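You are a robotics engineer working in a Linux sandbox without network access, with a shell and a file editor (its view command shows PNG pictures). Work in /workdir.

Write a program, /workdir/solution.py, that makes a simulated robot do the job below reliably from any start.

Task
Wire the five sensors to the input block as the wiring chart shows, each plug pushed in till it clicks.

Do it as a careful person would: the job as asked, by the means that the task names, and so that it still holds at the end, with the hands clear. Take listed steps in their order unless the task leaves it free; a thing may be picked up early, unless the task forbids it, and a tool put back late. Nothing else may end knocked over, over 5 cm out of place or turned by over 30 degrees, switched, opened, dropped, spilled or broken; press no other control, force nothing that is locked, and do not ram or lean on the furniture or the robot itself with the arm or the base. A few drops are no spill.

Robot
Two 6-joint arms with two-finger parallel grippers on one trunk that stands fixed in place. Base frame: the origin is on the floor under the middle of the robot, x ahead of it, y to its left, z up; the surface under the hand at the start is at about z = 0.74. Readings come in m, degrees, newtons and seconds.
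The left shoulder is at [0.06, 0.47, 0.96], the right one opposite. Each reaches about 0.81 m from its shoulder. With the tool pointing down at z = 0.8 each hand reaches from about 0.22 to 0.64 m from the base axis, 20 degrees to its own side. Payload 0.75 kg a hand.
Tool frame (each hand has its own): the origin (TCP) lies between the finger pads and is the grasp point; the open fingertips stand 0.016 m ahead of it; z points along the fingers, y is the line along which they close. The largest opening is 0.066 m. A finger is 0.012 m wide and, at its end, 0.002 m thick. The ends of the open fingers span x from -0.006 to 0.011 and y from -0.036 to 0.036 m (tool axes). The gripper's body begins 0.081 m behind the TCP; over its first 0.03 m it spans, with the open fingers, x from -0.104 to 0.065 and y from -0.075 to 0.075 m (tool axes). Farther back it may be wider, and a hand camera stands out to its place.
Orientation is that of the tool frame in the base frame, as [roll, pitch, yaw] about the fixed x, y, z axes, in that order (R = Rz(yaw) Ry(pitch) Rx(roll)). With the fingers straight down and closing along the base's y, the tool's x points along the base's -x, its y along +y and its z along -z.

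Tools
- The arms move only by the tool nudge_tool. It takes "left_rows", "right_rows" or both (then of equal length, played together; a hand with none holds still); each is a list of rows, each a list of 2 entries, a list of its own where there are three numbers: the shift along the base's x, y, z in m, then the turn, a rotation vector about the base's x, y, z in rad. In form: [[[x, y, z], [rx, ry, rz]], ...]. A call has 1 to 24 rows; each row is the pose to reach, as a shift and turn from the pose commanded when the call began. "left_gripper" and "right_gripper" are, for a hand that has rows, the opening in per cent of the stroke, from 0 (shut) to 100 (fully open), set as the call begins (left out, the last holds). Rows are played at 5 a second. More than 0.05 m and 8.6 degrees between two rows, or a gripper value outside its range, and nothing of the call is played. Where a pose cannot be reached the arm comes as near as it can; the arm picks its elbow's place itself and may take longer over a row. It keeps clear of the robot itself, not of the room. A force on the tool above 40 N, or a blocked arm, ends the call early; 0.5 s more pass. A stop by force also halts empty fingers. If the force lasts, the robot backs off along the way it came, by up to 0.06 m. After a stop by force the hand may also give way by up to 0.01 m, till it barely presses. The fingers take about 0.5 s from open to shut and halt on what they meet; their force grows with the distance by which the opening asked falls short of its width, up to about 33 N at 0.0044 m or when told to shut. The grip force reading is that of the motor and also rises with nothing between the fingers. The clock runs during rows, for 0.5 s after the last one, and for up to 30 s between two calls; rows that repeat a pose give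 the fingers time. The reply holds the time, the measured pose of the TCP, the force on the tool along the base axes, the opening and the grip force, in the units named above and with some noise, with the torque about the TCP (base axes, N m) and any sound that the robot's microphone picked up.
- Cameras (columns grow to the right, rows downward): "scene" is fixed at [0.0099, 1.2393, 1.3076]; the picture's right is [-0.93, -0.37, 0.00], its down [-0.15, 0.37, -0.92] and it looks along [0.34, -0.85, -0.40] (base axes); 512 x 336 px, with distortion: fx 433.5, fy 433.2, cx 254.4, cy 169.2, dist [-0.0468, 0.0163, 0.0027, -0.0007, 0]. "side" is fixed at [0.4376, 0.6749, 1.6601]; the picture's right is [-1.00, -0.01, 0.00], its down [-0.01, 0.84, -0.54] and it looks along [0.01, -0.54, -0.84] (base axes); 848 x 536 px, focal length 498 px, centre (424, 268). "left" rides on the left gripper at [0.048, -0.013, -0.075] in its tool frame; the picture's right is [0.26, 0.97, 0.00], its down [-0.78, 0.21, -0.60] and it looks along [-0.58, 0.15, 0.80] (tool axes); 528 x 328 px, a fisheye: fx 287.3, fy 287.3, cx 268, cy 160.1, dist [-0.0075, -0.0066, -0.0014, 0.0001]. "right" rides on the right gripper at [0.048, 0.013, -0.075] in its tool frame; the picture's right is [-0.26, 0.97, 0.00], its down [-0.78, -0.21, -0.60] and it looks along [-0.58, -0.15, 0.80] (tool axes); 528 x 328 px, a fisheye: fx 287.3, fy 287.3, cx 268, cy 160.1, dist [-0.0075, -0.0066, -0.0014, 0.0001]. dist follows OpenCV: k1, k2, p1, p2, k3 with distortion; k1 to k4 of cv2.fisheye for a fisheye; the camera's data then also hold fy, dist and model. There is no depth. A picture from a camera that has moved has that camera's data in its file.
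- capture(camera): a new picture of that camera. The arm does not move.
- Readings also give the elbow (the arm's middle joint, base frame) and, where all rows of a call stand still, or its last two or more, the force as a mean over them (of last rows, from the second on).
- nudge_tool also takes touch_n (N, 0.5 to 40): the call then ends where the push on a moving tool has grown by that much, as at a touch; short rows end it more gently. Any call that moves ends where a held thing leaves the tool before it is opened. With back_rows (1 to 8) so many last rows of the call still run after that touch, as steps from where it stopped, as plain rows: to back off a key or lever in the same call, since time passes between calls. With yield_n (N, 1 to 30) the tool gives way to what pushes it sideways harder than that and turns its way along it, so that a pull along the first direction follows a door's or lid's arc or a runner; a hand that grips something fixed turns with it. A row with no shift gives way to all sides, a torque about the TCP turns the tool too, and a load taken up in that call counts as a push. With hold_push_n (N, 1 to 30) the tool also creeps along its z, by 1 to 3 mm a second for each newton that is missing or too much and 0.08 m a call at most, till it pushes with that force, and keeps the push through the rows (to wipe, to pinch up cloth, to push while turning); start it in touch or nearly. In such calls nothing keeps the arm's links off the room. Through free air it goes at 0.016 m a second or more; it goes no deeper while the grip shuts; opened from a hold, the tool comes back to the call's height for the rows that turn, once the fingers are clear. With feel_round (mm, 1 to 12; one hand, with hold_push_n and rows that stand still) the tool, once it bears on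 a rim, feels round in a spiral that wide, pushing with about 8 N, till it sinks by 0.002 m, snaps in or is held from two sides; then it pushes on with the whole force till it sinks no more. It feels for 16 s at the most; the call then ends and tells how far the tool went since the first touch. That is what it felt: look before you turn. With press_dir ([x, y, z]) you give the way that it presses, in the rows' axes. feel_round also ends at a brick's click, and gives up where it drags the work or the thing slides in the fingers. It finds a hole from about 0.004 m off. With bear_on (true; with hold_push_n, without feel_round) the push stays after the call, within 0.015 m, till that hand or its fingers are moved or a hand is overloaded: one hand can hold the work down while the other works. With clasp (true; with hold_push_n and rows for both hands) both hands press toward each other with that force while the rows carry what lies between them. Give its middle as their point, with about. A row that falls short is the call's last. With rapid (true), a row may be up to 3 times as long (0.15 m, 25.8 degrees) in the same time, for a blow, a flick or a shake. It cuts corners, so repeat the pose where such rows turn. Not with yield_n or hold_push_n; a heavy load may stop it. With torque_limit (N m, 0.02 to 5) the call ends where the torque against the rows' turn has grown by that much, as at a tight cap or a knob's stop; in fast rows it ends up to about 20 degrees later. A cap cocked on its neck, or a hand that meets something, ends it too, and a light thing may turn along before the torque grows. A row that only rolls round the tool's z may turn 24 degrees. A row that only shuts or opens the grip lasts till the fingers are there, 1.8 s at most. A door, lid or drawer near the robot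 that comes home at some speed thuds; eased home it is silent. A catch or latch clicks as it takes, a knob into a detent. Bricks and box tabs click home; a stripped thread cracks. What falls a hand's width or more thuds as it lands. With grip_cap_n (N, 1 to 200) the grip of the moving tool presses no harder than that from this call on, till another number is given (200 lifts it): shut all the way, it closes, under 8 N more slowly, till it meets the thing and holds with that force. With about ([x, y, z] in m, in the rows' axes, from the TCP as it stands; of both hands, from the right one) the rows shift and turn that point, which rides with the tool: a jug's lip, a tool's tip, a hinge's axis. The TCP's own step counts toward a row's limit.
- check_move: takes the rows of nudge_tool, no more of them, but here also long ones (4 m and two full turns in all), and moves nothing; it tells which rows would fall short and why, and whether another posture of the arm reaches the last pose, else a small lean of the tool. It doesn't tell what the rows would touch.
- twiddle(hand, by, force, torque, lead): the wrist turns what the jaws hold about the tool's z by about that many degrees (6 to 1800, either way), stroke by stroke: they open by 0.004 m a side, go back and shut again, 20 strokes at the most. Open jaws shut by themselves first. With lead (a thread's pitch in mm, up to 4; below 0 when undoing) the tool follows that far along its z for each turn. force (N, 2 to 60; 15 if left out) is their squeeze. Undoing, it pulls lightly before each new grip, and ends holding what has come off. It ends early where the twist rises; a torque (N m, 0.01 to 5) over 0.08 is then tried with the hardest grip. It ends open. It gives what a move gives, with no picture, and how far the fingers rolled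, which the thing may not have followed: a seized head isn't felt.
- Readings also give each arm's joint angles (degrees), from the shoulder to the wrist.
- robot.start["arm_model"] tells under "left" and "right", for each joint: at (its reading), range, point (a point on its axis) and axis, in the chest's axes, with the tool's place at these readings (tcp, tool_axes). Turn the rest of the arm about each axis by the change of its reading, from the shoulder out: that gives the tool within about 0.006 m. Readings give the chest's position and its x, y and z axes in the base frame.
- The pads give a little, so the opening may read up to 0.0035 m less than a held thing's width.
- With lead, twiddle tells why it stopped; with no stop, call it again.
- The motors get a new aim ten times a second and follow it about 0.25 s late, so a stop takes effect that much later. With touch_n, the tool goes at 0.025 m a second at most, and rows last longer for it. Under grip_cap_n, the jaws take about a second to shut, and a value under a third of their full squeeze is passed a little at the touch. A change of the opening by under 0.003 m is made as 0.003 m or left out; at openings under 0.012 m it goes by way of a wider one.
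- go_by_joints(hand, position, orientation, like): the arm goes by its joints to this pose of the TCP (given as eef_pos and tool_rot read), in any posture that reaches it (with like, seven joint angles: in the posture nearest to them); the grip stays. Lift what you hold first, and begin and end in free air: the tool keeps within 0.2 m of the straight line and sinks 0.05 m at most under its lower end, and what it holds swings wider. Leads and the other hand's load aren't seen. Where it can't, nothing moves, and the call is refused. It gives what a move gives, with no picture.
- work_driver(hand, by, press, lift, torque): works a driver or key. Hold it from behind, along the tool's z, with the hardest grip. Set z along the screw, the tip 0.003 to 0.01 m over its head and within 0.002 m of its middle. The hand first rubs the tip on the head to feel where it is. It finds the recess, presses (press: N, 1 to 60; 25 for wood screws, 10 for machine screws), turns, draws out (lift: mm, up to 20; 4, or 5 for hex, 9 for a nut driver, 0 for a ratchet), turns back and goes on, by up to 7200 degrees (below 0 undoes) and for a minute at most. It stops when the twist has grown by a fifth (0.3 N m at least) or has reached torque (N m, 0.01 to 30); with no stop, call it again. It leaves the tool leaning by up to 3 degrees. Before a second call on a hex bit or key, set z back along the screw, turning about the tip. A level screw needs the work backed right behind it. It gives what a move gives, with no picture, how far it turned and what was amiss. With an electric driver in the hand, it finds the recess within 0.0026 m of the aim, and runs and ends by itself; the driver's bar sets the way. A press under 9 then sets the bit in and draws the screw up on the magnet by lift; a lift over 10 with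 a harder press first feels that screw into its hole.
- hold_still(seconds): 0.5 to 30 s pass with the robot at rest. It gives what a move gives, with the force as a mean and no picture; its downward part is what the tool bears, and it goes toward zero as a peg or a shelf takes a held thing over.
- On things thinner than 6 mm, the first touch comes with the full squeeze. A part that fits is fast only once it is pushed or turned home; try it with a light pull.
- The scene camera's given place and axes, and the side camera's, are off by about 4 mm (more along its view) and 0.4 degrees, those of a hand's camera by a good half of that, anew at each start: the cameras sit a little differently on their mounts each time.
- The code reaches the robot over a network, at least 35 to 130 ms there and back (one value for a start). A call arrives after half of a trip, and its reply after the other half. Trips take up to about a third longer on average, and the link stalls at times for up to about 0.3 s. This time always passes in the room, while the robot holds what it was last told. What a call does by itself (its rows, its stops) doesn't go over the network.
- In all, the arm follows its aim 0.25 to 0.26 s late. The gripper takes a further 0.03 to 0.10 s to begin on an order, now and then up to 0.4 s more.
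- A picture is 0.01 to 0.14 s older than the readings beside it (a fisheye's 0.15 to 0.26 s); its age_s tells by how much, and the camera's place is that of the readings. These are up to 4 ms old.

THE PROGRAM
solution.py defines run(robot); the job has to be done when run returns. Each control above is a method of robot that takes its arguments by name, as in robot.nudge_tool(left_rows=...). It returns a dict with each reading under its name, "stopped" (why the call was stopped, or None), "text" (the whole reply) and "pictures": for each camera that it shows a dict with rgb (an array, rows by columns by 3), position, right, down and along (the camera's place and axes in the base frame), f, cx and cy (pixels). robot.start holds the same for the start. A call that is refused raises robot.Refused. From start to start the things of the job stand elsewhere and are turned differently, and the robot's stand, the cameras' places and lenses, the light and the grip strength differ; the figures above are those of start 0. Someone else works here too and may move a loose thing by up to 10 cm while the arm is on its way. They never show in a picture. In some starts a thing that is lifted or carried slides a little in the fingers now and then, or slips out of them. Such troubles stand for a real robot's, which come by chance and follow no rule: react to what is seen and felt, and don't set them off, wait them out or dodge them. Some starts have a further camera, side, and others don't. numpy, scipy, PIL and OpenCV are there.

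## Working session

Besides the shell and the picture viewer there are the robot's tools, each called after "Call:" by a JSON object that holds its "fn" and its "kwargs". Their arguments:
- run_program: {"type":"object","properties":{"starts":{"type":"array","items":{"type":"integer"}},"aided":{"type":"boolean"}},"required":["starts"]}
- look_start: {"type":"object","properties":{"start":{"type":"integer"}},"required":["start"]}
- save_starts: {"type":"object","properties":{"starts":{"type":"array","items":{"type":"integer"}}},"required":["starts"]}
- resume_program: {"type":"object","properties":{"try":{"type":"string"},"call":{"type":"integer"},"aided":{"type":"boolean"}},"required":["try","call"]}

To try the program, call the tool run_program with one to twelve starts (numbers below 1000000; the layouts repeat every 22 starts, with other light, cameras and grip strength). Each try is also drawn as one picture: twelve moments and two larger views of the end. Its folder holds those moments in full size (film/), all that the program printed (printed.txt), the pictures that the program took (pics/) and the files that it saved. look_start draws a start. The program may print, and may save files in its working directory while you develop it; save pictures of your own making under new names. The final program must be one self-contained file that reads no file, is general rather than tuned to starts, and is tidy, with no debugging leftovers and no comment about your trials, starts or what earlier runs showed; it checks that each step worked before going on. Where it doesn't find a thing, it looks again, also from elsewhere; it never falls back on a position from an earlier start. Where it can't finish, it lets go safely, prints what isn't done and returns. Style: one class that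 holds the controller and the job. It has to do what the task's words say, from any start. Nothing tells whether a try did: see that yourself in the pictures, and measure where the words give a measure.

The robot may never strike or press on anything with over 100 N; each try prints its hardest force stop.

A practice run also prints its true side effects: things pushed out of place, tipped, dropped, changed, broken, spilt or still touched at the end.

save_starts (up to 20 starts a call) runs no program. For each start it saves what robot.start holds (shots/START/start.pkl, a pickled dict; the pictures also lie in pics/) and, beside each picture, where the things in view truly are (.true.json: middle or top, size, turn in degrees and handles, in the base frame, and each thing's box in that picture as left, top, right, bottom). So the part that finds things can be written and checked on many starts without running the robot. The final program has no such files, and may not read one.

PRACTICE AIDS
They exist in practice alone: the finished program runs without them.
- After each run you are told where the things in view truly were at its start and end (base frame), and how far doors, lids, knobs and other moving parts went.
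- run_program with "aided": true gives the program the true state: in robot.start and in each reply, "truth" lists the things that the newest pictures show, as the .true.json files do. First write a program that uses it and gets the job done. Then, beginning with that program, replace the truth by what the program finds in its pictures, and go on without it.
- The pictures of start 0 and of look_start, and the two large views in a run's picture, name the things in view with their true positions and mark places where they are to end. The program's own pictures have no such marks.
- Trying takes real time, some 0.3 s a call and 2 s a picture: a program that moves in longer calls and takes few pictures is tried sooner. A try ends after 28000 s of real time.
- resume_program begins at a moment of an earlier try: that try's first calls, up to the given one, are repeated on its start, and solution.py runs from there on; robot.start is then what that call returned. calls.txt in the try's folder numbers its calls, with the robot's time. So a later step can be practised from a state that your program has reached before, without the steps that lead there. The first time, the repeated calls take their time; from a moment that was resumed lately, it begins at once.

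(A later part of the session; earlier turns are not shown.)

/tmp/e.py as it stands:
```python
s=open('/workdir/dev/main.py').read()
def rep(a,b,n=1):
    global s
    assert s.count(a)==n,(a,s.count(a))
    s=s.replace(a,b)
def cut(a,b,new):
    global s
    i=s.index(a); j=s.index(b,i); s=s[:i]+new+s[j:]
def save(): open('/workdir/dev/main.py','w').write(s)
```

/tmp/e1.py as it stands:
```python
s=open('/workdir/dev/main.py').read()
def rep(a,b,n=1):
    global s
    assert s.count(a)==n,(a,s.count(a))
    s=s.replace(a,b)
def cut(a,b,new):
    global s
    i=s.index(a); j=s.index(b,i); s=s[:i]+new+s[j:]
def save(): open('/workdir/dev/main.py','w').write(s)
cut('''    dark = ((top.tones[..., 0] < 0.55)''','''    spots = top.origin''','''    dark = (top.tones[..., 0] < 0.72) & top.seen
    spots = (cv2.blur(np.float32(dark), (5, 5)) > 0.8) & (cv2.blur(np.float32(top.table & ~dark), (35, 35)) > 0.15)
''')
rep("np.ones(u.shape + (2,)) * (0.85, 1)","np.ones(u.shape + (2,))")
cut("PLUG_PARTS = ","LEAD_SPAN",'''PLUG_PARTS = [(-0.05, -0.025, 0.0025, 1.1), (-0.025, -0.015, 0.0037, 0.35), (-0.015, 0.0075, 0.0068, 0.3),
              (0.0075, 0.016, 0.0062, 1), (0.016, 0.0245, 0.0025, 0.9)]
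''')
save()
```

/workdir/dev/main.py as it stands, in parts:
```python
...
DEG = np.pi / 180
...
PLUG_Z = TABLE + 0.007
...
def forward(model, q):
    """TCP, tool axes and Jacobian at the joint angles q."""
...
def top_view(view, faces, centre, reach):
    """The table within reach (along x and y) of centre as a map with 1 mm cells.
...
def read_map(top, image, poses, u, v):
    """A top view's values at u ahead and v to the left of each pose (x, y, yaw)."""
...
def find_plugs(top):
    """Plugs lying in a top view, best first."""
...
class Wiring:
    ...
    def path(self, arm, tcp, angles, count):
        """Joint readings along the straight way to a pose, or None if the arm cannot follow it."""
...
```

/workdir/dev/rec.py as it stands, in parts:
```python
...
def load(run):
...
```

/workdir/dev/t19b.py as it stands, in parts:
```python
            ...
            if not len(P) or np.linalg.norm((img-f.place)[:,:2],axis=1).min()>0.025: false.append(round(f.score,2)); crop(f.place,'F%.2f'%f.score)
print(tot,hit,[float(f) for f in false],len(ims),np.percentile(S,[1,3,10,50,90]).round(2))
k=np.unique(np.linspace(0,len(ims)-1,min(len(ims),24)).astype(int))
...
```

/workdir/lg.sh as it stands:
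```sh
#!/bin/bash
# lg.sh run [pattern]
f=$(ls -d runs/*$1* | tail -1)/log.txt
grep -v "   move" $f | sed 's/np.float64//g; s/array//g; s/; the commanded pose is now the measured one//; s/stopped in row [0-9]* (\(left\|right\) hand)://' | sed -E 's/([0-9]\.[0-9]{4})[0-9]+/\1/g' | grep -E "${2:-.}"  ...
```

View /workdir/v/c.png

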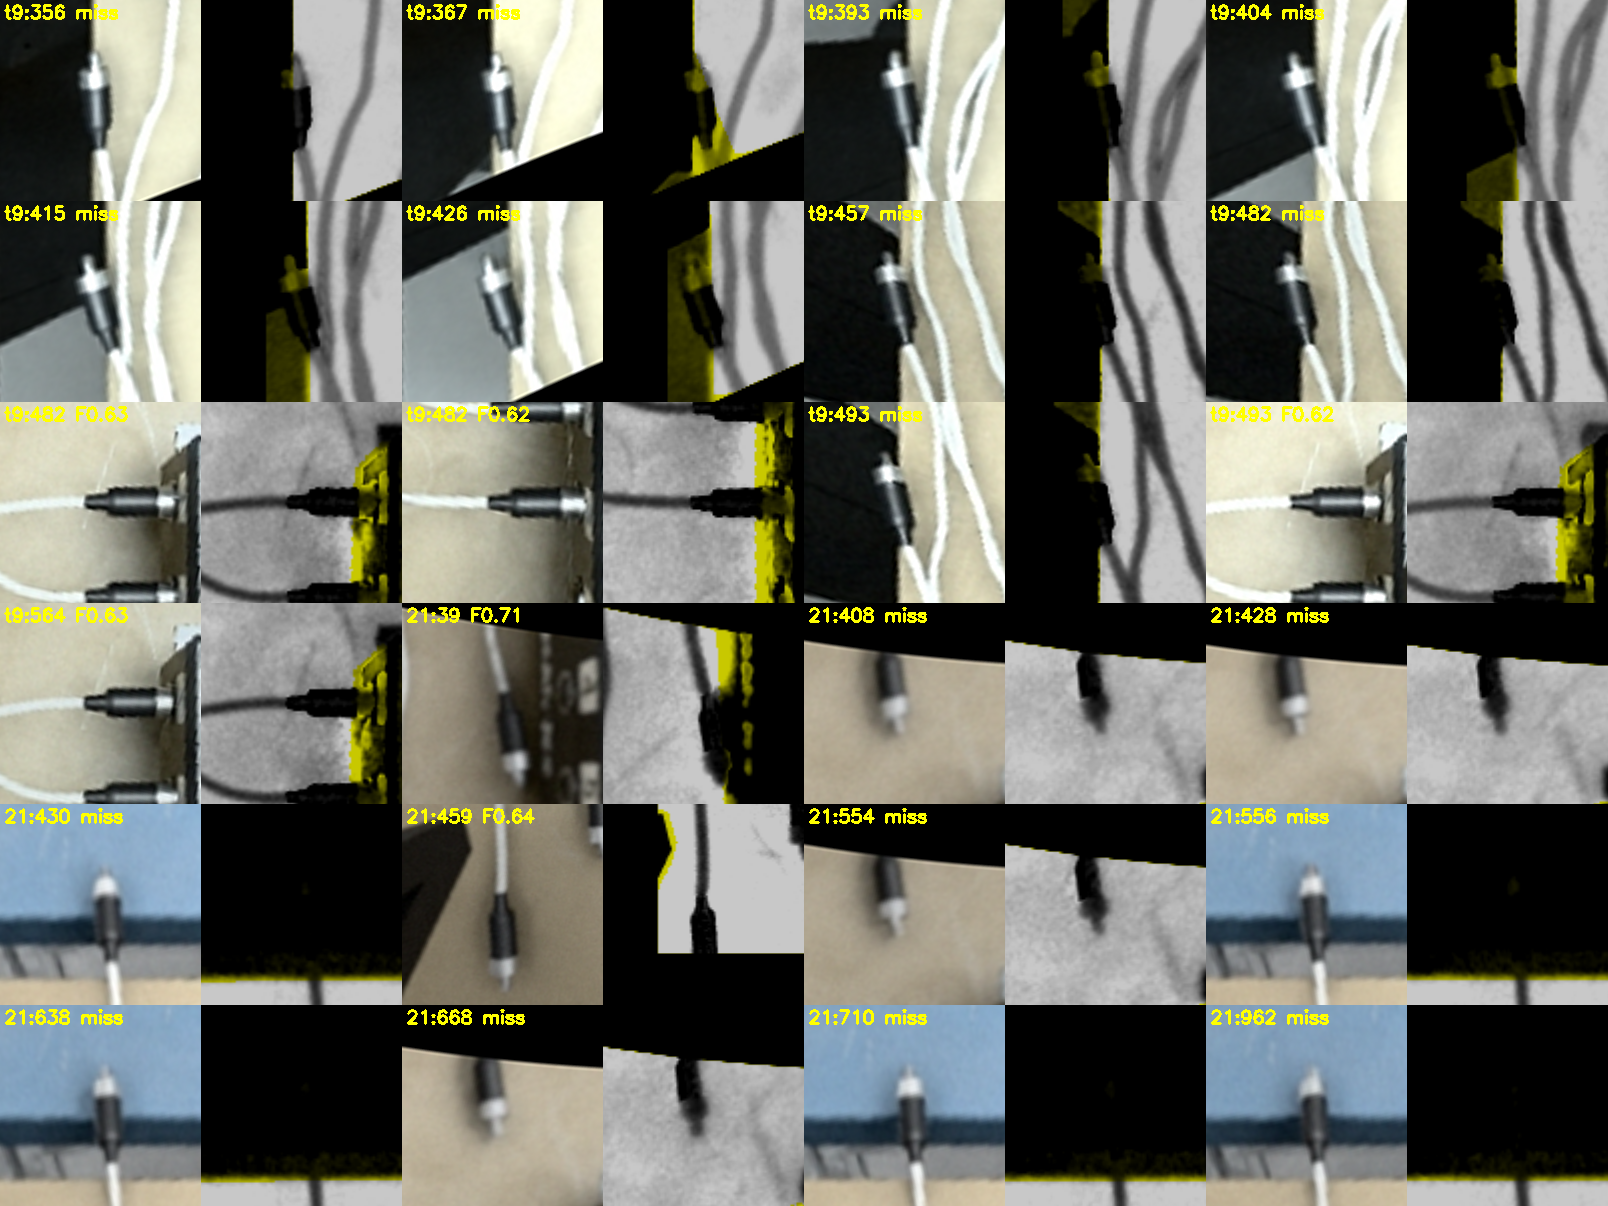

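```bash
cd /workdir; cat /tmp/e.py - > /tmp/e1.py <<'EOF'
rep('''        return total(a * b) / np.sqrt(total(a * a) * total(b * b) + 1e-6) * np.clip(2.5 * seen.mean((1, 2)) - 1.1, 0, 1)
''','''        trust = np.clip(2.5 * patch[..., 2].mean(1) - 1.1, 0, 1) * np.clip(0.55 + 0.6 * seen.mean((1, 2)), 0, 1)
        return trust * total(a * b) / np.sqrt(total(a * a) * total(b * b) + 1e-6)
''')
rep("if -fit.fun > 0.62:","if -fit.fun > 0.65:")
save()
EOF
python3 /tmp/e1.py; (python3 dev/t19.py 015_start18 014_start0 014_start4 013_start7 > /tmp/o1 2>&1; cp v/a.png v/b.png) & sleep 1;  sed 's#v/a.png#v/c.png#' dev/t19.py > dev/t19b.py; time python3 dev/t19b.py 015_start9 015_start21; wait; cat /tmp/o1
```

```text
438 429 [0.77, 0.76, 0.76, 0.76, 0.75, 0.74, 0.7, 0.69, 0.78, 0.75, 0.75, 0.75, 0.75, 0.75, 0.74, 0.73, 0.72, 0.76, 0.75, 0.75, 0.73, 0.7, 0.68, 0.8, 0.78, 0.78, 0.78, 0.78, 0.78, 0.78, 0.78, 0.78, 0.77, 0.77, 0.77, 0.76, 0.75, 0.75, 0.74, 0.74, 0.67, 0.76, 0.76, 0.76, 0.75, 0.74, 0.74, 0.7, 0.69, 0.78, 0.76, 0.76, 0.76, 0.75, 0.74, 0.72, 0.76, 0.74, 0.74, 0.73, 0.71, 0.7, 0.66, 0.8, 0.78, 0.78, 0.78, 0.78, 0.78, 0.77, 0.77, 0.77, 0.76, 0.76, 0.75, 0.74, 0.74, 0.74, 0.76, 0.76, 0.76, 0.76, 0.75, 0.74, 0.7, 0.7, 0.69, 0.77, 0.76, 0.76, 0.76, 0.75, 0.74, 0.73, 0.72, 0.66, 0.78, 0.75, 0.75, 0.75, 0.75, 0.74, 0.74, 0.74, 0.72, 0.72, 0.76, 0.75, 0.75, 0.74, 0.7, 0.69, 0.78, 0.78, 0.78, 0.78, 0.78, 0.78, 0.77, 0.77, 0.77, 0.77, 0.77, 0.76, 0.76, 0.75, 0.74, 0.74, 0.74, 0.71, 0.76, 0.76, 0.75, 0.75, 0.74, 0.74, 0.7, 0.7, 0.77, 0.76, 0.76, 0.75, 0.75, 0.74, 0.74, 0.72, 0.69, 0.76, 0.75, 0.75, 0.75, 0.74, 0.74, 0.73, 0.77, 0.76, 0.76, 0.76, 0.75, 0.75, 0.74, 0.73, 0.73, 0.75, 0.74, 0.74, 0.72, 0.71, 0.69, 0.66, 0.78, 0.78, 0.78, 0.78, 0.78, 0.78, 0.78, 0.77, 0.77, 0.76, 0.75,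 0.75, 0.74, 0.74, 0.73, 0.73, 0.67, 0.76, 0.76, 0.76, 0.76, 0.74, 0.74, 0.72, 0.69, 0.69, 0.69, 0.77, 0.76, 0.76, 0.76, 0.76, 0.75, 0.74, 0.73, 0.72, 0.68, 0.77, 0.75, 0.75, 0.74, 0.72, 0.68, 0.78, 0.78, 0.78, 0.78, 0.78, 0.78, 0.78, 0.78, 0.77, 0.77, 0.77, 0.76, 0.75, 0.75, 0.74, 0.74, 0.76, 0.76, 0.76, 0.75, 0.74, 0.74, 0.71, 0.7, 0.7, 0.75, 0.73, 0.73, 0.72, 0.72, 0.71, 0.78, 0.75, 0.75, 0.75, 0.75, 0.73, 0.73, 0.71, 0.77, 0.76, 0.71, 0.7, 0.78, 0.78, 0.78, 0.78, 0.78, 0.78, 0.78, 0.77, 0.77, 0.77, 0.77, 0.76, 0.75, 0.75, 0.74, 0.74, 0.72, 0.74, 0.73, 0.73, 0.72, 0.71, 0.71, 0.7, 0.69, 0.68, 0.78, 0.74, 0.73, 0.72, 0.7, 0.7, 0.67, 0.77, 0.74, 0.71, 0.71, 0.7, 0.78, 0.78, 0.78, 0.78, 0.78, 0.78, 0.78, 0.76, 0.75, 0.75, 0.75, 0.74, 0.74, 0.74, 0.74, 0.73, 0.73, 0.72, 0.71, 0.71, 0.71, 0.7, 0.69, 0.78, 0.76, 0.75, 0.74, 0.74, 0.71, 0.7, 0.7, 0.69, 0.78, 0.76, 0.76, 0.75, 0.75, 0.73, 0.7, 0.72, 0.71, 0.68, 0.78, 0.76, 0.74, 0.71, 0.69, 0.66, 0.77, 0.74, 0.71, 0.71, 0.7, 0.78, 0.78, 0.78, 0.78, 0.78, 0.78, 0.78, 0.78, 0.77, 0.77, 0.77, 0.76, 0.76, 0.75, 0.75, 0.74, 0.74, 0.73, 0.77, 0.75, 0.72, 0.71, 0.71, 0.7, 0.72, 0.72, 0.71, 0.69, 0.78, 0.74, 0.74, 0.73, 0.72, 0.71, 0.7, 0.7, 0.74, 0.73, 0.71, 0.69, 0.68, 0.78, 0.78, 0.78, 0.78, 0.78, 0.78, 0.78, 0.77, 0.77, 0.77, 0.77, 0.76, 0.76, 0.75, 0.75, 0.75, 0.74, 0.74, 0.74, 0.74, 0.66, 0.74, 0.73, 0.72, 0.71, 0.71, 0.71, 0.7, 0.78, 0.76, 0.75, 0.74, 0.73, 0.73, 0.7, 0.7, 0.74, 0.71, 0.71, 0.71, 0.78, 0.78, 0.78, 0.78, 0.78, 0.78, 0.78, 0.78, 0.77, 0.77, 0.76, 0.76, 0.75, 0.75, 0.74, 0.74, 0.74, 0.69, 0.73, 0.73, 0.71, 0.71, 0.71, 0.7, 0.7, 0.69, 0.78, 0.76, 0.76, 0.73, 0.72, 0.69, 0.69, 0.75, 0.71, 0.7, 0.69, 0.79, 0.78, 0.78, 0.78, 0.78, 0.78, 0.77, 0.77, 0.77, 0.77, 0.77, 0.77, 0.76, 0.76, 0.75, 0.74, 0.74, 0.74, 0.74, 0.74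, 0.74, 0.76, 0.76, 0.73, 0.73, 0.72, 0.71, 0.71, 0.71, 0.78, 0.76, 0.76, 0.76, 0.75, 0.73, 0.72, 0.71, 0.67, 0.72, 0.71, 0.69, 0.78, 0.78, 0.78, 0.78, 0.78, 0.78, 0.77, 0.77, 0.77, 0.76, 0.76, 0.75, 0.75, 0.74, 0.73, 0.73, 0.77, 0.76, 0.76, 0.75, 0.72, 0.71, 0.71, 0.7, 0.69, 0.78, 0.76, 0.76, 0.76, 0.73, 0.71, 0.7, 0.7, 0.7, 0.69, 0.77, 0.72, 0.71, 0.71, 0.8, 0.78, 0.78, 0.78, 0.78, 0.78, 0.78, 0.77, 0.77, 0.77, 0.76, 0.75, 0.74, 0.74, 0.74, 0.74, 0.74, 0.67, 0.77, 0.76, 0.73, 0.71, 0.7, 0.7, 0.66, 0.78, 0.76, 0.76, 0.75, 0.73, 0.72, 0.72, 0.7, 0.69, 0.74, 0.74, 0.7, 0.67, 0.8, 0.78, 0.78, 0.78, 0.78, 0.78, 0.77, 0.77, 0.77, 0.77, 0.77, 0.77, 0.76, 0.75, 0.74, 0.74, 0.73, 0.65, 0.77, 0.77, 0.73, 0.73, 0.72, 0.71, 0.71, 0.66, 0.78, 0.76, 0.76, 0.76, 0.73, 0.73, 0.71, 0.71, 0.7, 0.73, 0.7, 0.68, 0.66, 0.78, 0.78, 0.78, 0.78, 0.78, 0.78, 0.78, 0.77, 0.77, 0.77, 0.77, 0.76, 0.76, 0.76, 0.75, 0.74, 0.74, 0.74, 0.77, 0.77, 0.74, 0.73, 0.73, 0.73, 0.71, 0.71, 0.71, 0.78, 0.76, 0.76, 0.76, 0.73, 0.72, 0.72, 0.71, 0.69, 0.74, 0.74, 0.71, 0.71, 0.79, 0.78, 0.78, 0.78, 0.78, 0.78, 0.78, 0.77, 0.77, 0.76, 0.76, 0.74, 0.74, 0.74, 0.74, 0.72, 0.7, 0.77, 0.76, 0.74, 0.73, 0.72, 0.71, 0.71, 0.71, 0.78, 0.76, 0.76, 0.75, 0.74, 0.74, 0.72, 0.71, 0.71, 0.7, 0.74, 0.74, 0.71, 0.68, 0.8, 0.78, 0.78, 0.78, 0.78, 0.78, 0.78, 0.78, 0.77, 0.77, 0.76, 0.75, 0.75, 0.74, 0.74, 0.74, 0.74, 0.74, 0.77, 0.77, 0.74, 0.74, 0.72, 0.71, 0.7, 0.7, 0.78, 0.76, 0.76, 0.75, 0.75, 0.75, 0.74, 0.73, 0.72, 0.72, 0.77, 0.75, 0.75, 0.75, 0.75, 0.74, 0.73, 0.73, 0.72, 0.74, 0.73, 0.7, 0.69, 0.68, 0.73, 0.72, 0.7, 0.79, 0.78, 0.78, 0.78, 0.78, 0.78, 0.77, 0.77, 0.77, 0.77, 0.76, 0.76, 0.75, 0.74, 0.74, 0.74, 0.74, 0.73, 0.67, 0.78, 0.75, 0.75, 0.73, 0.72, 0.72, 0.72, 0.71, 0.77, 0.72, 0.72, 0.71, 0.7, 0.7, 0.69, 0.76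, 0.76, 0.75, 0.75, 0.74, 0.72, 0.71, 0.69, 0.77, 0.71, 0.77, 0.75, 0.74, 0.74, 0.74, 0.73, 0.68, 0.75, 0.75, 0.68, 0.67, 0.78, 0.76, 0.76, 0.75, 0.73, 0.72, 0.71, 0.76, 0.76, 0.76, 0.75, 0.74, 0.72, 0.71, 0.7, 0.77, 0.75, 0.73, 0.73, 0.73, 0.71, 0.7, 0.67, 0.76, 0.74, 0.72, 0.69, 0.66, 0.65, 0.77, 0.75, 0.74, 0.74, 0.73, 0.73, 0.73, 0.75, 0.75, 0.74, 0.73, 0.73, 0.73, 0.71, 0.7, 0.69, 0.79, 0.75, 0.69, 0.78, 0.76, 0.76, 0.75, 0.74, 0.74, 0.71, 0.68, 0.78, 0.76, 0.76, 0.76, 0.76, 0.74, 0.74, 0.74, 0.72, 0.71, 0.77, 0.75, 0.75, 0.75, 0.75, 0.74, 0.66, 0.75, 0.74, 0.74, 0.74, 0.73, 0.72, 0.67, 0.78, 0.78, 0.78, 0.78, 0.78, 0.78, 0.78, 0.78, 0.78, 0.77, 0.77, 0.76, 0.76, 0.75, 0.74, 0.74, 0.74, 0.73, 0.77, 0.76, 0.76, 0.76, 0.75, 0.75, 0.71, 0.71, 0.7, 0.7, 0.7, 0.78, 0.76, 0.76, 0.76, 0.76, 0.76, 0.76, 0.74, 0.72, 0.72, 0.69, 0.73, 0.73, 0.72, 0.72, 0.71, 0.66, 0.78, 0.76, 0.76, 0.76, 0.76, 0.75, 0.74, 0.74, 0.74, 0.71, 0.78, 0.76, 0.75, 0.75, 0.75, 0.74, 0.74, 0.73, 0.71, 0.68, 0.67, 0.78, 0.76, 0.76, 0.76, 0.76, 0.75, 0.74, 0.74, 0.74, 0.72, 0.77, 0.77, 0.72, 0.79, 0.77, 0.74, 0.74, 0.73, 0.72, 0.77, 0.76, 0.76, 0.74, 0.73, 0.72, 0.77, 0.76, 0.75, 0.73, 0.73, 0.73, 0.71, 0.77, 0.76, 0.75, 0.73, 0.73, 0.73, 0.78, 0.75, 0.73, 0.73, 0.72, 0.67, 0.78, 0.76, 0.75, 0.74, 0.74, 0.73, 0.77, 0.77, 0.73, 0.77, 0.76, 0.74, 0.73, 0.72, 0.72, 0.77, 0.76, 0.75, 0.73, 0.73, 0.73, 0.77, 0.77, 0.74, 0.73, 0.73, 0.76, 0.76, 0.75, 0.73, 0.7, 0.78, 0.75, 0.74, 0.73, 0.72, 0.77, 0.77, 0.69, 0.77, 0.76, 0.74, 0.74, 0.73, 0.77, 0.76, 0.75, 0.74, 0.73, 0.71, 0.77, 0.76, 0.74, 0.73, 0.71, 0.72, 0.77, 0.77, 0.76, 0.76, 0.73, 0.75, 0.74, 0.72, 0.79, 0.75, 0.74, 0.74, 0.73, 0.72, 0.77, 0.77, 0.76, 0.76, 0.73, 0.74, 0.74, 0.73, 0.78, 0.75, 0.74, 0.74, 0.73, 0.73, 0.71, 0.77, 0.77, 0.76, 0.76, 0.74,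 0.75, 0.73, 0.73, 0.79, 0.76, 0.74, 0.74, 0.73, 0.71, 0.77, 0.76, 0.76, 0.75, 0.73, 0.73, 0.76, 0.75, 0.68, 0.78, 0.76, 0.73, 0.73, 0.71, 0.78, 0.76, 0.75, 0.74, 0.74, 0.73, 0.72, 0.77, 0.75, 0.74, 0.74, 0.74, 0.73, 0.73, 0.71, 0.77, 0.77, 0.76, 0.76, 0.74, 0.73, 0.73, 0.75, 0.74, 0.73, 0.77, 0.76, 0.72, 0.78, 0.76, 0.75, 0.74, 0.73, 0.73, 0.79, 0.76, 0.75, 0.74, 0.73, 0.77, 0.76, 0.74, 0.74, 0.73, 0.73, 0.72, 0.67, 0.78, 0.77, 0.76, 0.75, 0.74, 0.74, 0.73, 0.76, 0.74, 0.75, 0.74, 0.74, 0.69, 0.78, 0.76, 0.74, 0.74, 0.73, 0.71, 0.72, 0.77, 0.77, 0.76, 0.75, 0.74, 0.74, 0.73, 0.74, 0.74, 0.74, 0.78, 0.76, 0.74, 0.72, 0.72, 0.71, 0.72, 0.77, 0.77, 0.76, 0.76, 0.74, 0.73, 0.73, 0.73, 0.77, 0.76, 0.73, 0.73, 0.72, 0.73, 0.77, 0.77, 0.74, 0.74, 0.73, 0.68, 0.66, 0.77, 0.77, 0.76, 0.76, 0.74, 0.75, 0.75, 0.76, 0.74, 0.74, 0.74, 0.68, 0.78, 0.75, 0.74, 0.73, 0.73, 0.73, 0.72, 0.78, 0.77, 0.76, 0.76, 0.74, 0.74, 0.73, 0.75, 0.74, 0.73, 0.77, 0.77, 0.7, 0.77, 0.75, 0.75, 0.74, 0.78, 0.75, 0.72, 0.77, 0.77, 0.74, 0.74, 0.74, 0.73, 0.72, 0.72, 0.77, 0.74, 0.77, 0.77, 0.72, 0.77, 0.75, 0.74, 0.73, 0.73, 0.72, 0.71, 0.77, 0.77, 0.76, 0.76, 0.74, 0.73, 0.74, 0.74, 0.73, 0.77, 0.75, 0.75, 0.75, 0.71, 0.78, 0.77, 0.77, 0.77, 0.75, 0.74, 0.73, 0.73, 0.73, 0.73, 0.76, 0.75, 0.69, 0.78, 0.78, 0.72, 0.72, 0.77, 0.76, 0.75, 0.74, 0.73, 0.69, 0.67] 1324 [0.69 0.77 0.86 0.9  0.92]
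437 436 [0.78, 0.76, 0.76, 0.72, 0.77, 0.76, 0.76, 0.75, 0.72, 0.76, 0.76, 0.76, 0.76, 0.73, 0.76, 0.76, 0.76, 0.76, 0.75, 0.73, 0.76, 0.76, 0.76, 0.76, 0.75, 0.76, 0.76, 0.76, 0.76, 0.75, 0.79, 0.76, 0.75, 0.74, 0.74, 0.78, 0.77, 0.76, 0.76, 0.74, 0.74, 0.77, 0.76, 0.76, 0.73, 0.76, 0.76, 0.76, 0.76, 0.75, 0.75, 0.73, 0.78, 0.77, 0.76, 0.74, 0.71, 0.77, 0.76, 0.76, 0.76, 0.77, 0.76, 0.76, 0.74, 0.74, 0.76, 0.76, 0.76, 0.76, 0.72, 0.77, 0.76, 0.75, 0.74, 0.74, 0.78, 0.76, 0.75, 0.74, 0.74, 0.77, 0.76, 0.76, 0.74, 0.74, 0.75, 0.73, 0.72, 0.77, 0.75, 0.75, 0.71, 0.77, 0.76, 0.76, 0.76, 0.78, 0.77, 0.77, 0.76, 0.76, 0.75, 0.73, 0.78, 0.77, 0.76, 0.74, 0.74, 0.77, 0.76, 0.76, 0.75, 0.68, 0.76, 0.77, 0.76, 0.76, 0.75, 0.74, 0.72, 0.76, 0.76, 0.75, 0.77, 0.75, 0.75, 0.8, 0.78, 0.76, 0.76, 0.76, 0.75, 0.73, 0.77, 0.76, 0.75, 0.79, 0.79, 0.78, 0.78, 0.76, 0.81, 0.79, 0.78, 0.78, 0.78, 0.77, 0.69, 0.77, 0.76, 0.75, 0.8, 0.79, 0.78, 0.77, 0.77, 0.77, 0.78, 0.75, 0.75, 0.65, 0.78, 0.76, 0.72, 0.71, 0.78, 0.76, 0.75, 0.8, 0.79, 0.78, 0.78, 0.77, 0.77, 0.69, 0.77, 0.76, 0.75, 0.77, 0.76, 0.73, 0.79, 0.78, 0.78, 0.78, 0.78, 0.77, 0.74, 0.79, 0.79, 0.78, 0.77, 0.77, 0.75, 0.75, 0.74, 0.77, 0.76, 0.76, 0.81, 0.78, 0.76, 0.76, 0.73, 0.73, 0.76, 0.76, 0.76, 0.75, 0.77, 0.77, 0.75, 0.74, 0.79, 0.78, 0.77, 0.76, 0.76, 0.75, 0.79, 0.79, 0.76, 0.76, 0.76, 0.77, 0.77, 0.75, 0.75, 0.74, 0.78, 0.76, 0.75, 0.74, 0.78, 0.77, 0.76, 0.74, 0.79, 0.78, 0.76, 0.76, 0.76, 0.75, 0.77, 0.77, 0.75, 0.75, 0.74, 0.78, 0.77, 0.76, 0.75, 0.75, 0.79, 0.78, 0.76, 0.76, 0.76, 0.75, 0.7, 0.78, 0.77, 0.75, 0.74, 0.8, 0.76, 0.76, 0.75, 0.78, 0.77, 0.75, 0.75, 0.77, 0.77, 0.75, 0.74, 0.79, 0.79, 0.76, 0.76, 0.76, 0.7, 0.69, 0.78, 0.77, 0.75, 0.75, 0.78, 0.77, 0.75, 0.68, 0.79, 0.78, 0.76, 0.76, 0.76, 0.7, 0.79, 0.78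, 0.78, 0.77, 0.75, 0.74, 0.76, 0.77, 0.76, 0.76, 0.74, 0.71, 0.71, 0.78, 0.78, 0.76, 0.76, 0.75, 0.72, 0.68, 0.67, 0.77, 0.76, 0.76, 0.74, 0.73, 0.72, 0.76, 0.73, 0.73, 0.73, 0.73, 0.73, 0.69, 0.77, 0.76, 0.76, 0.74, 0.76, 0.73, 0.73, 0.73, 0.73, 0.67, 0.77, 0.76, 0.76, 0.74, 0.72, 0.71, 0.76, 0.74, 0.74, 0.74, 0.74, 0.7, 0.78, 0.76, 0.76, 0.74, 0.73, 0.72, 0.72, 0.71, 0.78, 0.78, 0.76, 0.76, 0.75, 0.75, 0.73, 0.67, 0.77, 0.76, 0.76, 0.75, 0.73, 0.71, 0.77, 0.76, 0.76, 0.74, 0.71, 0.71, 0.78, 0.78, 0.76, 0.76, 0.76, 0.73, 0.77, 0.76, 0.76, 0.74, 0.72, 0.71, 0.77, 0.76, 0.76, 0.74, 0.72, 0.71, 0.77, 0.76, 0.76, 0.74, 0.72, 0.72, 0.71, 0.68, 0.79, 0.78, 0.76, 0.76, 0.76, 0.72, 0.78, 0.77, 0.76, 0.76, 0.76, 0.74, 0.72, 0.77, 0.76, 0.76, 0.75, 0.72, 0.71, 0.66, 0.79, 0.78, 0.76, 0.73, 0.72, 0.7, 0.77, 0.78, 0.78, 0.76, 0.76, 0.76, 0.75, 0.74, 0.73, 0.68, 0.79, 0.76] 447 [0.73 0.77 0.84 0.9  0.93]
real	5m4.359s
user	7m27.496s
sys	0m2.659s
```

View /workdir/v/c.png

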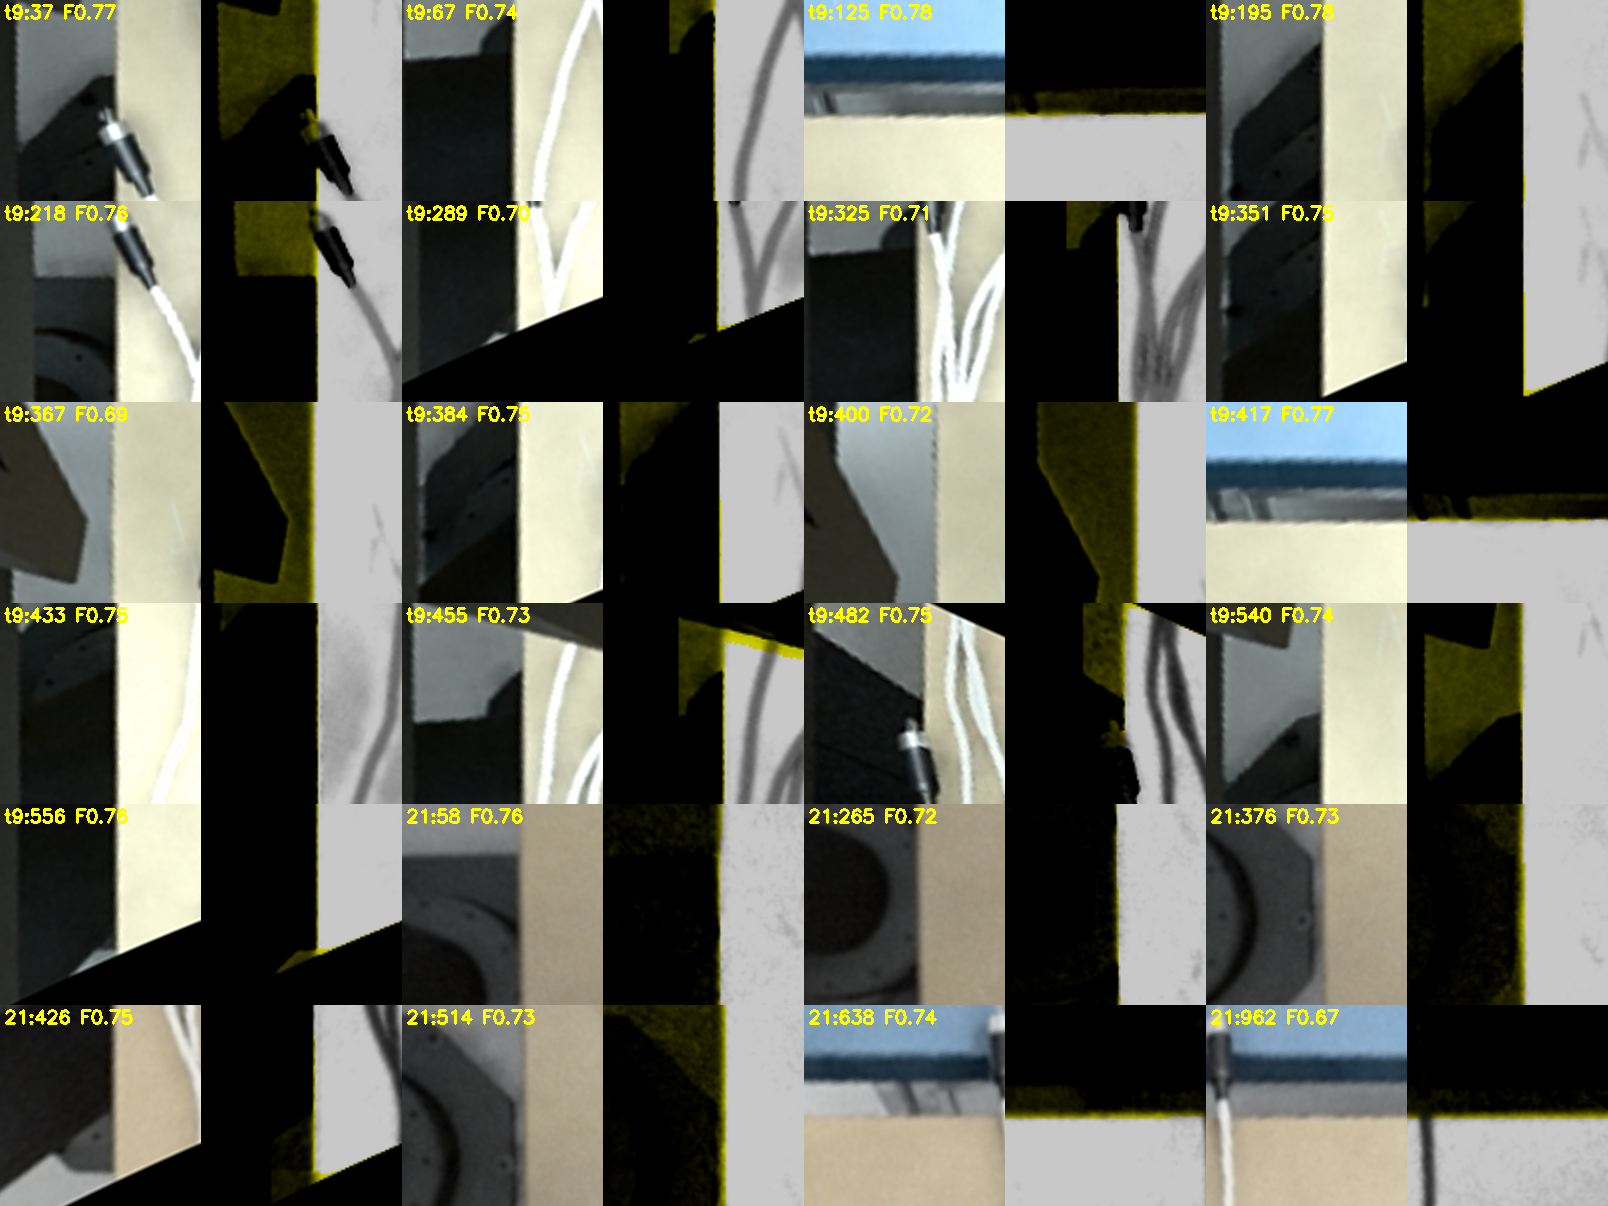

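```bash
cd /workdir; cat /tmp/e.py - > /tmp/e1.py <<'EOF'
rep('''        return trust * total(a * b)''','''        lightest = np.minimum(*[patch[:, part, 0].mean(1) for part in (collar, cable)])
        trust *= np.clip((lightest - patch[:, body, 0].mean(1)) / 0.3, 0, 1) ** (seen.mean((1, 2)) < 0.85)
        return trust * total(a * b)''')
rep('''    image = np.dstack([top.tones, top.seen, top.table])''','''    cable, body, collar = [((abs(u - along) < 0.004) & (abs(v) < 0.002)).ravel() for along in (-0.033, -0.004, 0.012)]
    image = np.dstack([top.tones, top.seen, top.table])''')
save()
EOF
python3 /tmp/e1.py; sed -i 's/\[float(f) for f in false\]/len(false),sorted(float(f) for f in false)[-8:]/' dev/t19.py; (python3 dev/t19.py 015_start18 014_start0 014_start4 > /tmp/o1 2>&1; cp v/a.png v/b.png) & sleep 1;  sed 's#v/a.png#v/c.png#' dev/t19.py > dev/t19b.py; time python3 dev/t19b.py 015_start9 015_start21; wait; cat /tmp/o1
```

```text
438 426 526 [0.79, 0.79, 0.79, 0.8, 0.8, 0.8, 0.8, 0.8] 538 [0.69 0.77 0.86 0.9  0.92]
316 315 178 [0.79, 0.79, 0.79, 0.79, 0.79, 0.79, 0.79, 0.79] 179 [0.72 0.76 0.82 0.9  0.93]
real	3m18.814s
user	4m45.258s
sys	0m2.440s
```

View /workdir/v/c.png

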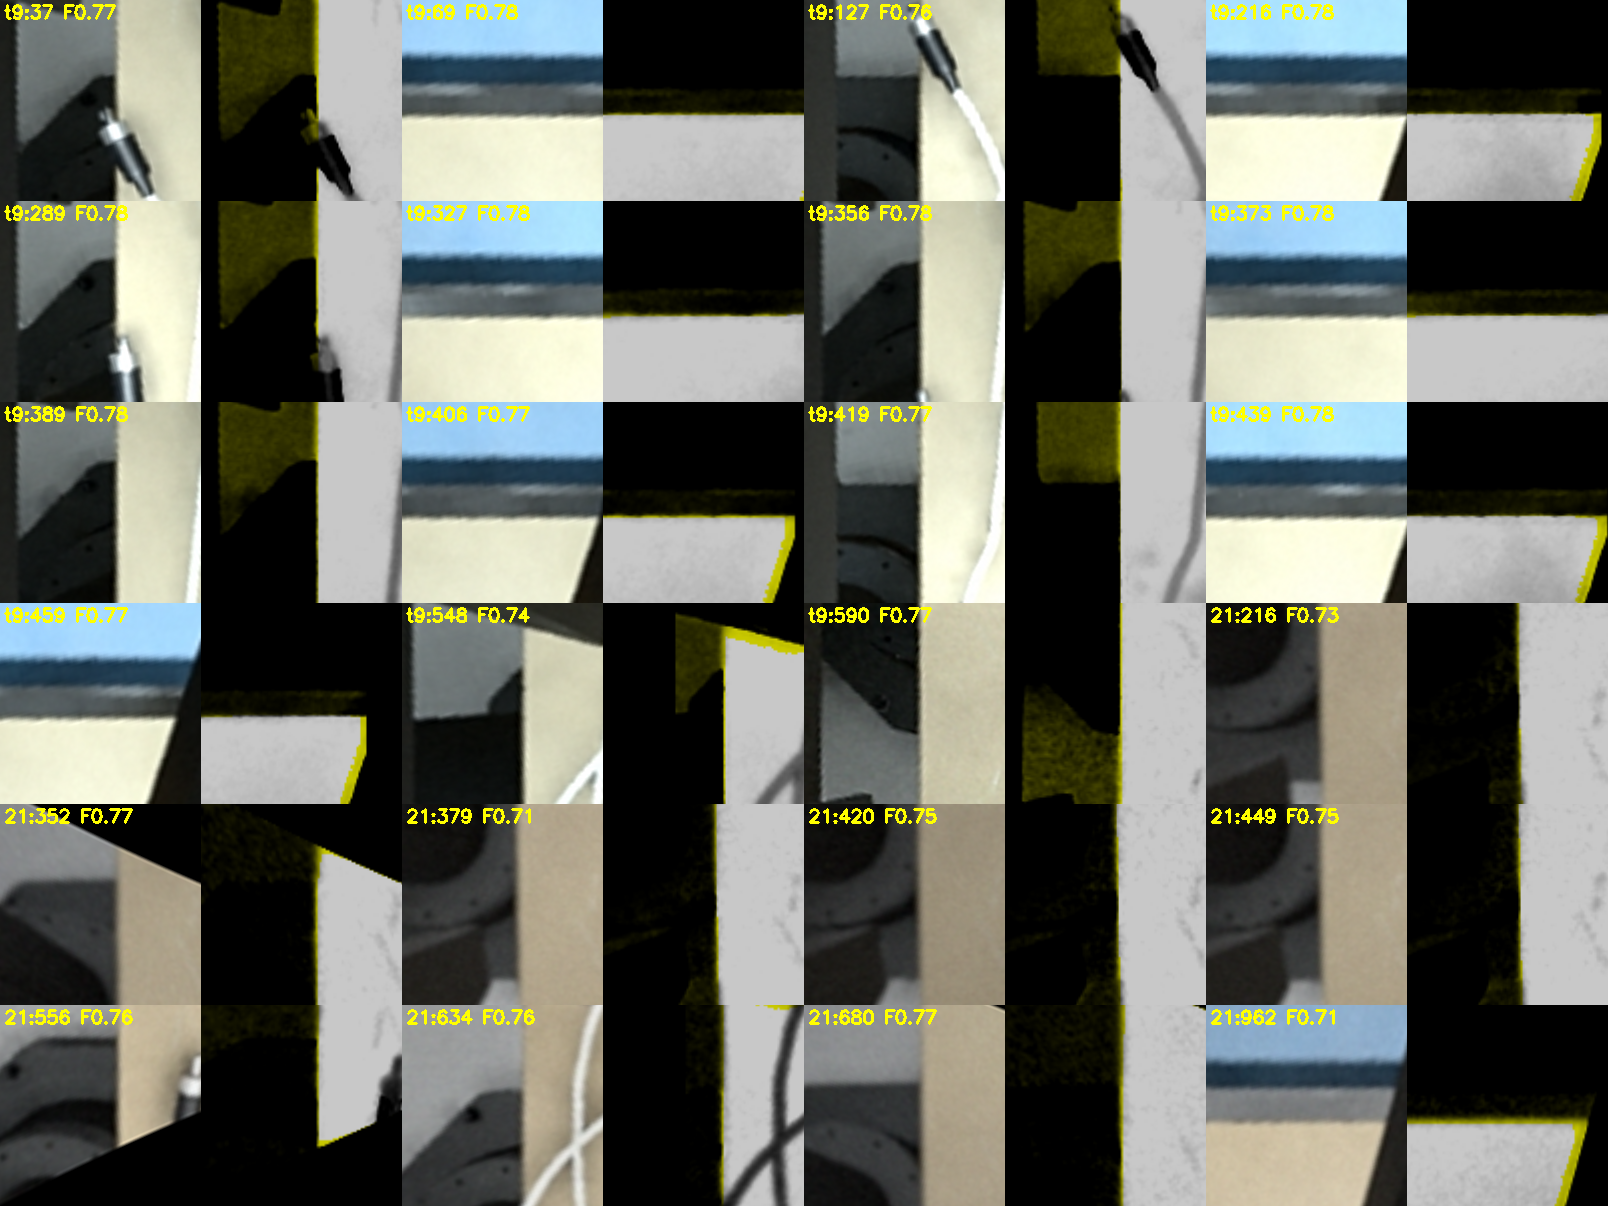

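```bash
cd /workdir; cat > dev/t23.py <<'EOF'
import sys; sys.path.insert(0,'dev'); sys.path.insert(0,'.')
import main; from main import *; import rec; from mont import mont
d=rec.load('015_start21'); faces=d['extra']['faces']
for v in d['views']:
    if v.call in (216,):
        A=d['arms'][v.arm]; tcp,axes,_=forward(A.model,v.q+A.offset); ray=axes@np.array([-0.42,0.14*A.side,0.9]); c=v.place+ray*(PLUG_Z-v.place[2])/ray[2]
        top=top_view(v,faces,c,(0.17,0.22)); found=find_plugs(top)
        for f in found:
            u=np.arange(-36,30,4)*1e-3
            print(f.place.round(3),round(f.yaw/DEG),round(f.score,2),read_map(top,top.tones[...,0],[*f.place[:2],f.yaw],u,0*u).round(1))
EOF
python3 dev/t23.py; sed -n '/^def plug_matcher/,/^def find_plugs/p' dev/main.py
```

```text
[ 0.519 -0.133  0.747] -89 0.9 [[1.1 1.1 1.1 0.9 0.4 0.5 0.5 0.5 0.5 0.5 0.5 1.1 1.2 1.2 1.  0.9 1. ]]
[ 0.488 -0.172  0.747] -88 0.89 [[1.2 1.2 1.2 0.8 0.5 0.6 0.5 0.6 0.6 0.6 0.5 1.1 1.2 1.2 1.  1.  1. ]]
[ 0.595 -0.083  0.747] -88 0.89 [[1.1 1.1 1.1 0.9 0.3 0.2 0.4 0.4 0.4 0.4 0.4 1.2 1.2 1.2 0.9 0.9 0.9]]
[ 0.435 -0.209  0.747] -87 0.89 [[1.1 1.2 1.2 0.8 0.6 0.5 0.5 0.5 0.6 0.5 0.5 1.1 1.2 1.2 1.  1.  1. ]]
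[ 0.352 -0.001  0.747] -26 0.77 [[0.9 0.8 0.7 0.5 0.3 0.3 0.3 0.3 0.4 0.4 0.3 0.4 0.9 1.  1.  1.  1. ]]
[ 0.354 -0.103  0.747] 98 0.73 [[0.4 0.4 0.4 0.4 0.4 0.4 0.3 0.2 0.1 0.2 0.3 0.4 0.4 0.4 0.4 0.4 0.4]]
[ 0.357 -0.135  0.747] -98 0.67 [[0.8 0.7 0.6 0.5 0.4 0.4 0.4 0.4 0.4 0.4 0.4 0.8 0.9 1.  1.  1.  1. ]]
def plug_matcher(top, step):
    """A function that tells how well plugs lying at poses (x, y, yaw) fit a top view."""
    u, v = grid(0.033, 0.0105, step)
    u, share = u - 0.003, np.array([1, 0.5])
    pattern = render(paint_plug, u, v, max(step, 0.002)).reshape(1, -1, 2)
    cable, body, collar = [((abs(u - along) < 0.004) & (abs(v) < 0.002)).ravel() for along in (-0.033, -0.004, 0.012)]
    image = np.dstack([top.tones, top.seen, top.table]).astype(np.float32)

    def match(poses):
        patch = read_map(top, image, poses, u, v)
        seen = np.where(pattern[..., 1:] < 0.2, patch[..., 2:3], patch[..., 3:]) > 0.99
        weight = seen / np.maximum(seen.sum(1, keepdims=True), 1)
        a, b = [c - (c * weight).sum(1, keepdims=True) for c in (patch[..., :2], pattern)]
        total = lambda c: (c * weight * share).sum((1, 2))
        trust = np.clip(2.5 * patch[..., 2].mean(1) - 1.1, 0, 1) * np.clip(0.55 + 0.6 * seen.mean((1, 2)), 0, 1)
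        lightest = np.minimum(*[patch[:, part, 0].mean(1) for part in (collar, cable)])
        trust *= np.clip((lightest - patch[:, body, 0].mean(1)) / 0.3, 0, 1) ** (seen.mean((1, 2)) < 0.85)
        return trust * total(a * b) / np.sqrt(total(a * a) * total(b * b) + 1e-6)

    return match


def find_plugs(top):
```

```bash
cd /workdir; cat /tmp/e.py - > /tmp/e1.py <<'EOF'
cut('''    cable, body, collar = ''','''    image = np.dstack([top.tones, top.seen, top.table])''','')
cut('''        trust = np.clip(2.5''','''

    return match''','''        trust = np.clip(2.5 * seen.mean((1, 2)) - 1.1, 0, 1)
        return trust * total(a * b) / np.sqrt(total(a * a) * total(b * b) + 1e-6)''')
save()
EOF
python3 /tmp/e1.py; ./lg.sh 015_start9 "=====|pick|tug|LAY|MISSED|stray|TROUBLE|survey" 200 | head -90
```

```text
[35] ===== AIR 1
[49] survey left [(0.334, 0.317, 89, (0.92)), (0.265, 0.273, 91, (0.91)), (0.353, 0.219, 92, (0.9)), (0.391, 0.136, 98, (0.89)), (0.217, 0.203, 119, (0.76))]
[49] survey right [(0.362, -0.447, -89, (0.94)), (0.236, -0.385, -92, (0.93)), (0.317, -0.451, -83, (0.93)), (0.482, -0.523, -81, (0.91)), (0.344, -0.345, -76, (0.91))]
[51] pick right (([ 0.4825, -0.5223,  0.747 ]), -82, (0.92)) 0.0 (([-82.,  10.,   0.]), (0.024))
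[71] survey left [(0.334, 0.317, 89, (0.92)), (0.265, 0.273, 91, (0.91)), (0.353, 0.219, 92, (0.91)), (0.394, 0.114, 95, (0.89)), (0.216, 0.204, 119, (0.76))]
[71] tug [((0.0225), (0.665))]
[73] pick left (([0.3941, 0.1143, 0.747 ]), 95, (0.9)) 0.14 (([95., 10., -6.]), (0.024))
[113] ===== BEAM 2
[127] survey left [(0.334, 0.317, 89, (0.92)), (0.265, 0.272, 91, (0.92)), (0.353, 0.218, 93, (0.91)), (0.216, 0.204, 119, (0.76))]
[127] survey right [(0.363, -0.447, -89, (0.95)), (0.237, -0.385, -92, (0.94)), (0.318, -0.451, -82, (0.93)), (0.345, -0.345, -76, (0.92))]
[129] pick left (([0.3528, 0.2193, 0.747 ]), 92, (0.88)) 0.0 (([92., 10.,  0.]), (0.024))
[142] survey right [(0.362, -0.422, -88, (0.95)), (0.237, -0.386, -92, (0.94)), (0.318, -0.45, -83, (0.93)), (0.345, -0.345, -77, (0.89))]
[142] tug [((0.0258), (0.666))]
[144] pick right (([ 0.3609, -0.4222,  0.747 ]), -88, (0.92)) 0.0 (([-88.,  10.,   0.]), (0.024))
[183] ===== SPEED 3
[197] survey left [(0.264, 0.272, 90, (0.92)), (0.334, 0.317, 89, (0.92)), (0.216, 0.204, 118, (0.77))]
[197] survey right [(0.236, -0.385, -93, (0.93)), (0.317, -0.451, -83, (0.93)), (0.343, -0.336, -78, (0.92))]
[199] pick right (([ 0.341 , -0.3382,  0.747 ]), -78, (0.91)) 0.0 (([-78.,  10.,   0.]), (0.024))
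[218] survey left [(0.265, 0.272, 90, (0.92)), (0.33, 0.294, 78, (0.91)), (0.217, 0.205, 118, (0.77))]
[218] tug [((0.0226), (0.66))]
[220] pick left (([0.3297, 0.2948, 0.747 ]), 78, (0.91)) 0.0 (([78., 10.,  0.]), (0.024))
[262] ===== GUARD 4
[276] survey left [(0.265, 0.275, 80, (0.91)), (0.213, 0.208, 104, (0.66))]
[276] survey right [(0.237, -0.385, -93, (0.93)), (0.318, -0.451, -83, (0.93))]
[278] pick right (([ 0.3168, -0.4514,  0.747 ]), -83, (0.92)) 0.0 (([-83.,  10.,   0.]), (0.024))
[297] survey left [(0.265, 0.275, 80, (0.91)), (0.218, 0.18, 97, (0.67))]
[297] tug [((0.0281), (0.666))]
[302] survey left [(0.265, 0.275, 81, (0.91)), (0.223, 0.149, 93, (0.76))]
[302] tug [((0.031), (0.665))]
[307] survey left [(0.265, 0.275, 80, (0.91)), (0.223, 0.119, 91, (0.66))]
[307] tug [((0.0301), (0.665))]
[309] pick left (([0.2208, 0.1204, 0.747 ]), 97, (0.74)) 3.52 (([97., 10., 24.]), (0.0205))
[318] TROUBLE a plug slipped out of the left hand
[329] survey left [(0.267, 0.272, 78, (0.92)), (0.221, 0.129, 92, (0.73))]
[329] stray left [0.229 0.117 0.761] [0.221 0.129 0.747]
[331] pick left (([0.2205, 0.1299, 0.747 ]), 95, (0.74)) 3.76 (([95., 10., 24.]), (0.0205))
[337] MISSED left 0.0
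[353] survey left [(0.265, 0.275, 79, (0.91))]
[364] survey left [(0.265, 0.275, 78, (0.91))]
[364] tug []
[375] survey left [(0.265, 0.275, 78, (0.91))]
[375] tug []
[386] survey left [(0.265, 0.275, 79, (0.91))]
[386] tug []
[397] survey left [(0.264, 0.275, 79, (0.91))]
[397] tug []
[408] survey left [(0.265, 0.275, 79, (0.91))]
[408] tug []
[419] survey left [(0.264, 0.275, 79, (0.91))]
[419] tug []
[430] survey left [(0.265, 0.275, 79, (0.91))]
[430] tug []
[441] survey left [(0.265, 0.275, 79, (0.91))]
[441] tug []
[465] survey left [(0.265, 0.275, 78, (0.91))]
[465] survey right [(0.237, -0.386, -92, (0.94))]
[467] pick left (([0.2637, 0.2759, 0.747 ]), 79, (0.9)) 0.72 (([79.,  0., 12.]), (0.024))
[486] survey right [(0.236, -0.361, -90, (0.93))]
[486] tug [((0.0248), (0.667))]
[497] survey right [(0.235, -0.33, -89, (0.93))]
[497] tug [((0.0311), (0.665))]
[499] pick right (([ 0.2334, -0.3327,  0.747 ]), -89, (0.93)) 2.41 (([-89.,   0., -24.]), (0.024))
[538] ===== DISC 6
[554] survey left []
[554] survey right [(0.254, -0.089, 127, (0.85))]
[554] TROUBLE no loose plug was found
[564] survey left [(0.43, 0.243, -175, (0.62))]
[564] survey right [(0.255, -0.088, 127, (0.86))]
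[568] pick left None inf False
[586] survey left []
[586] survey right [(0.255, -0.089, 127, (0.86))]
[586] TROUBLE no loose plug was found
[602] survey left []
[602] survey right [(0.255, -0.089, 127, (0.86))]
[602] TROUBLE no loose plug was found
[618] survey left []
[618] survey right [(0.255, -0.088, 127, (0.86))]
[618] TROUBLE no loose plug was found
[628] survey left [(0.43, 0.242, -175, (0.62))]
[628] survey right [(0.254, -0.089, 127, (0.85))]
[632] pick left None inf False
[650] survey left []
[650] survey right [(0.254, -0.089, 127, (0.85))]
[650] TROUBLE no loose plug was found
[666] survey left []
[666] survey right [(0.255, -0.089, 127, (0.84))]
[666] TROUBLE no loose plug was found
[682] survey left []
[682] survey right [(0.254, -0.089, 127, (0.85))]
[682] TROUBLE no loose plug was found
```

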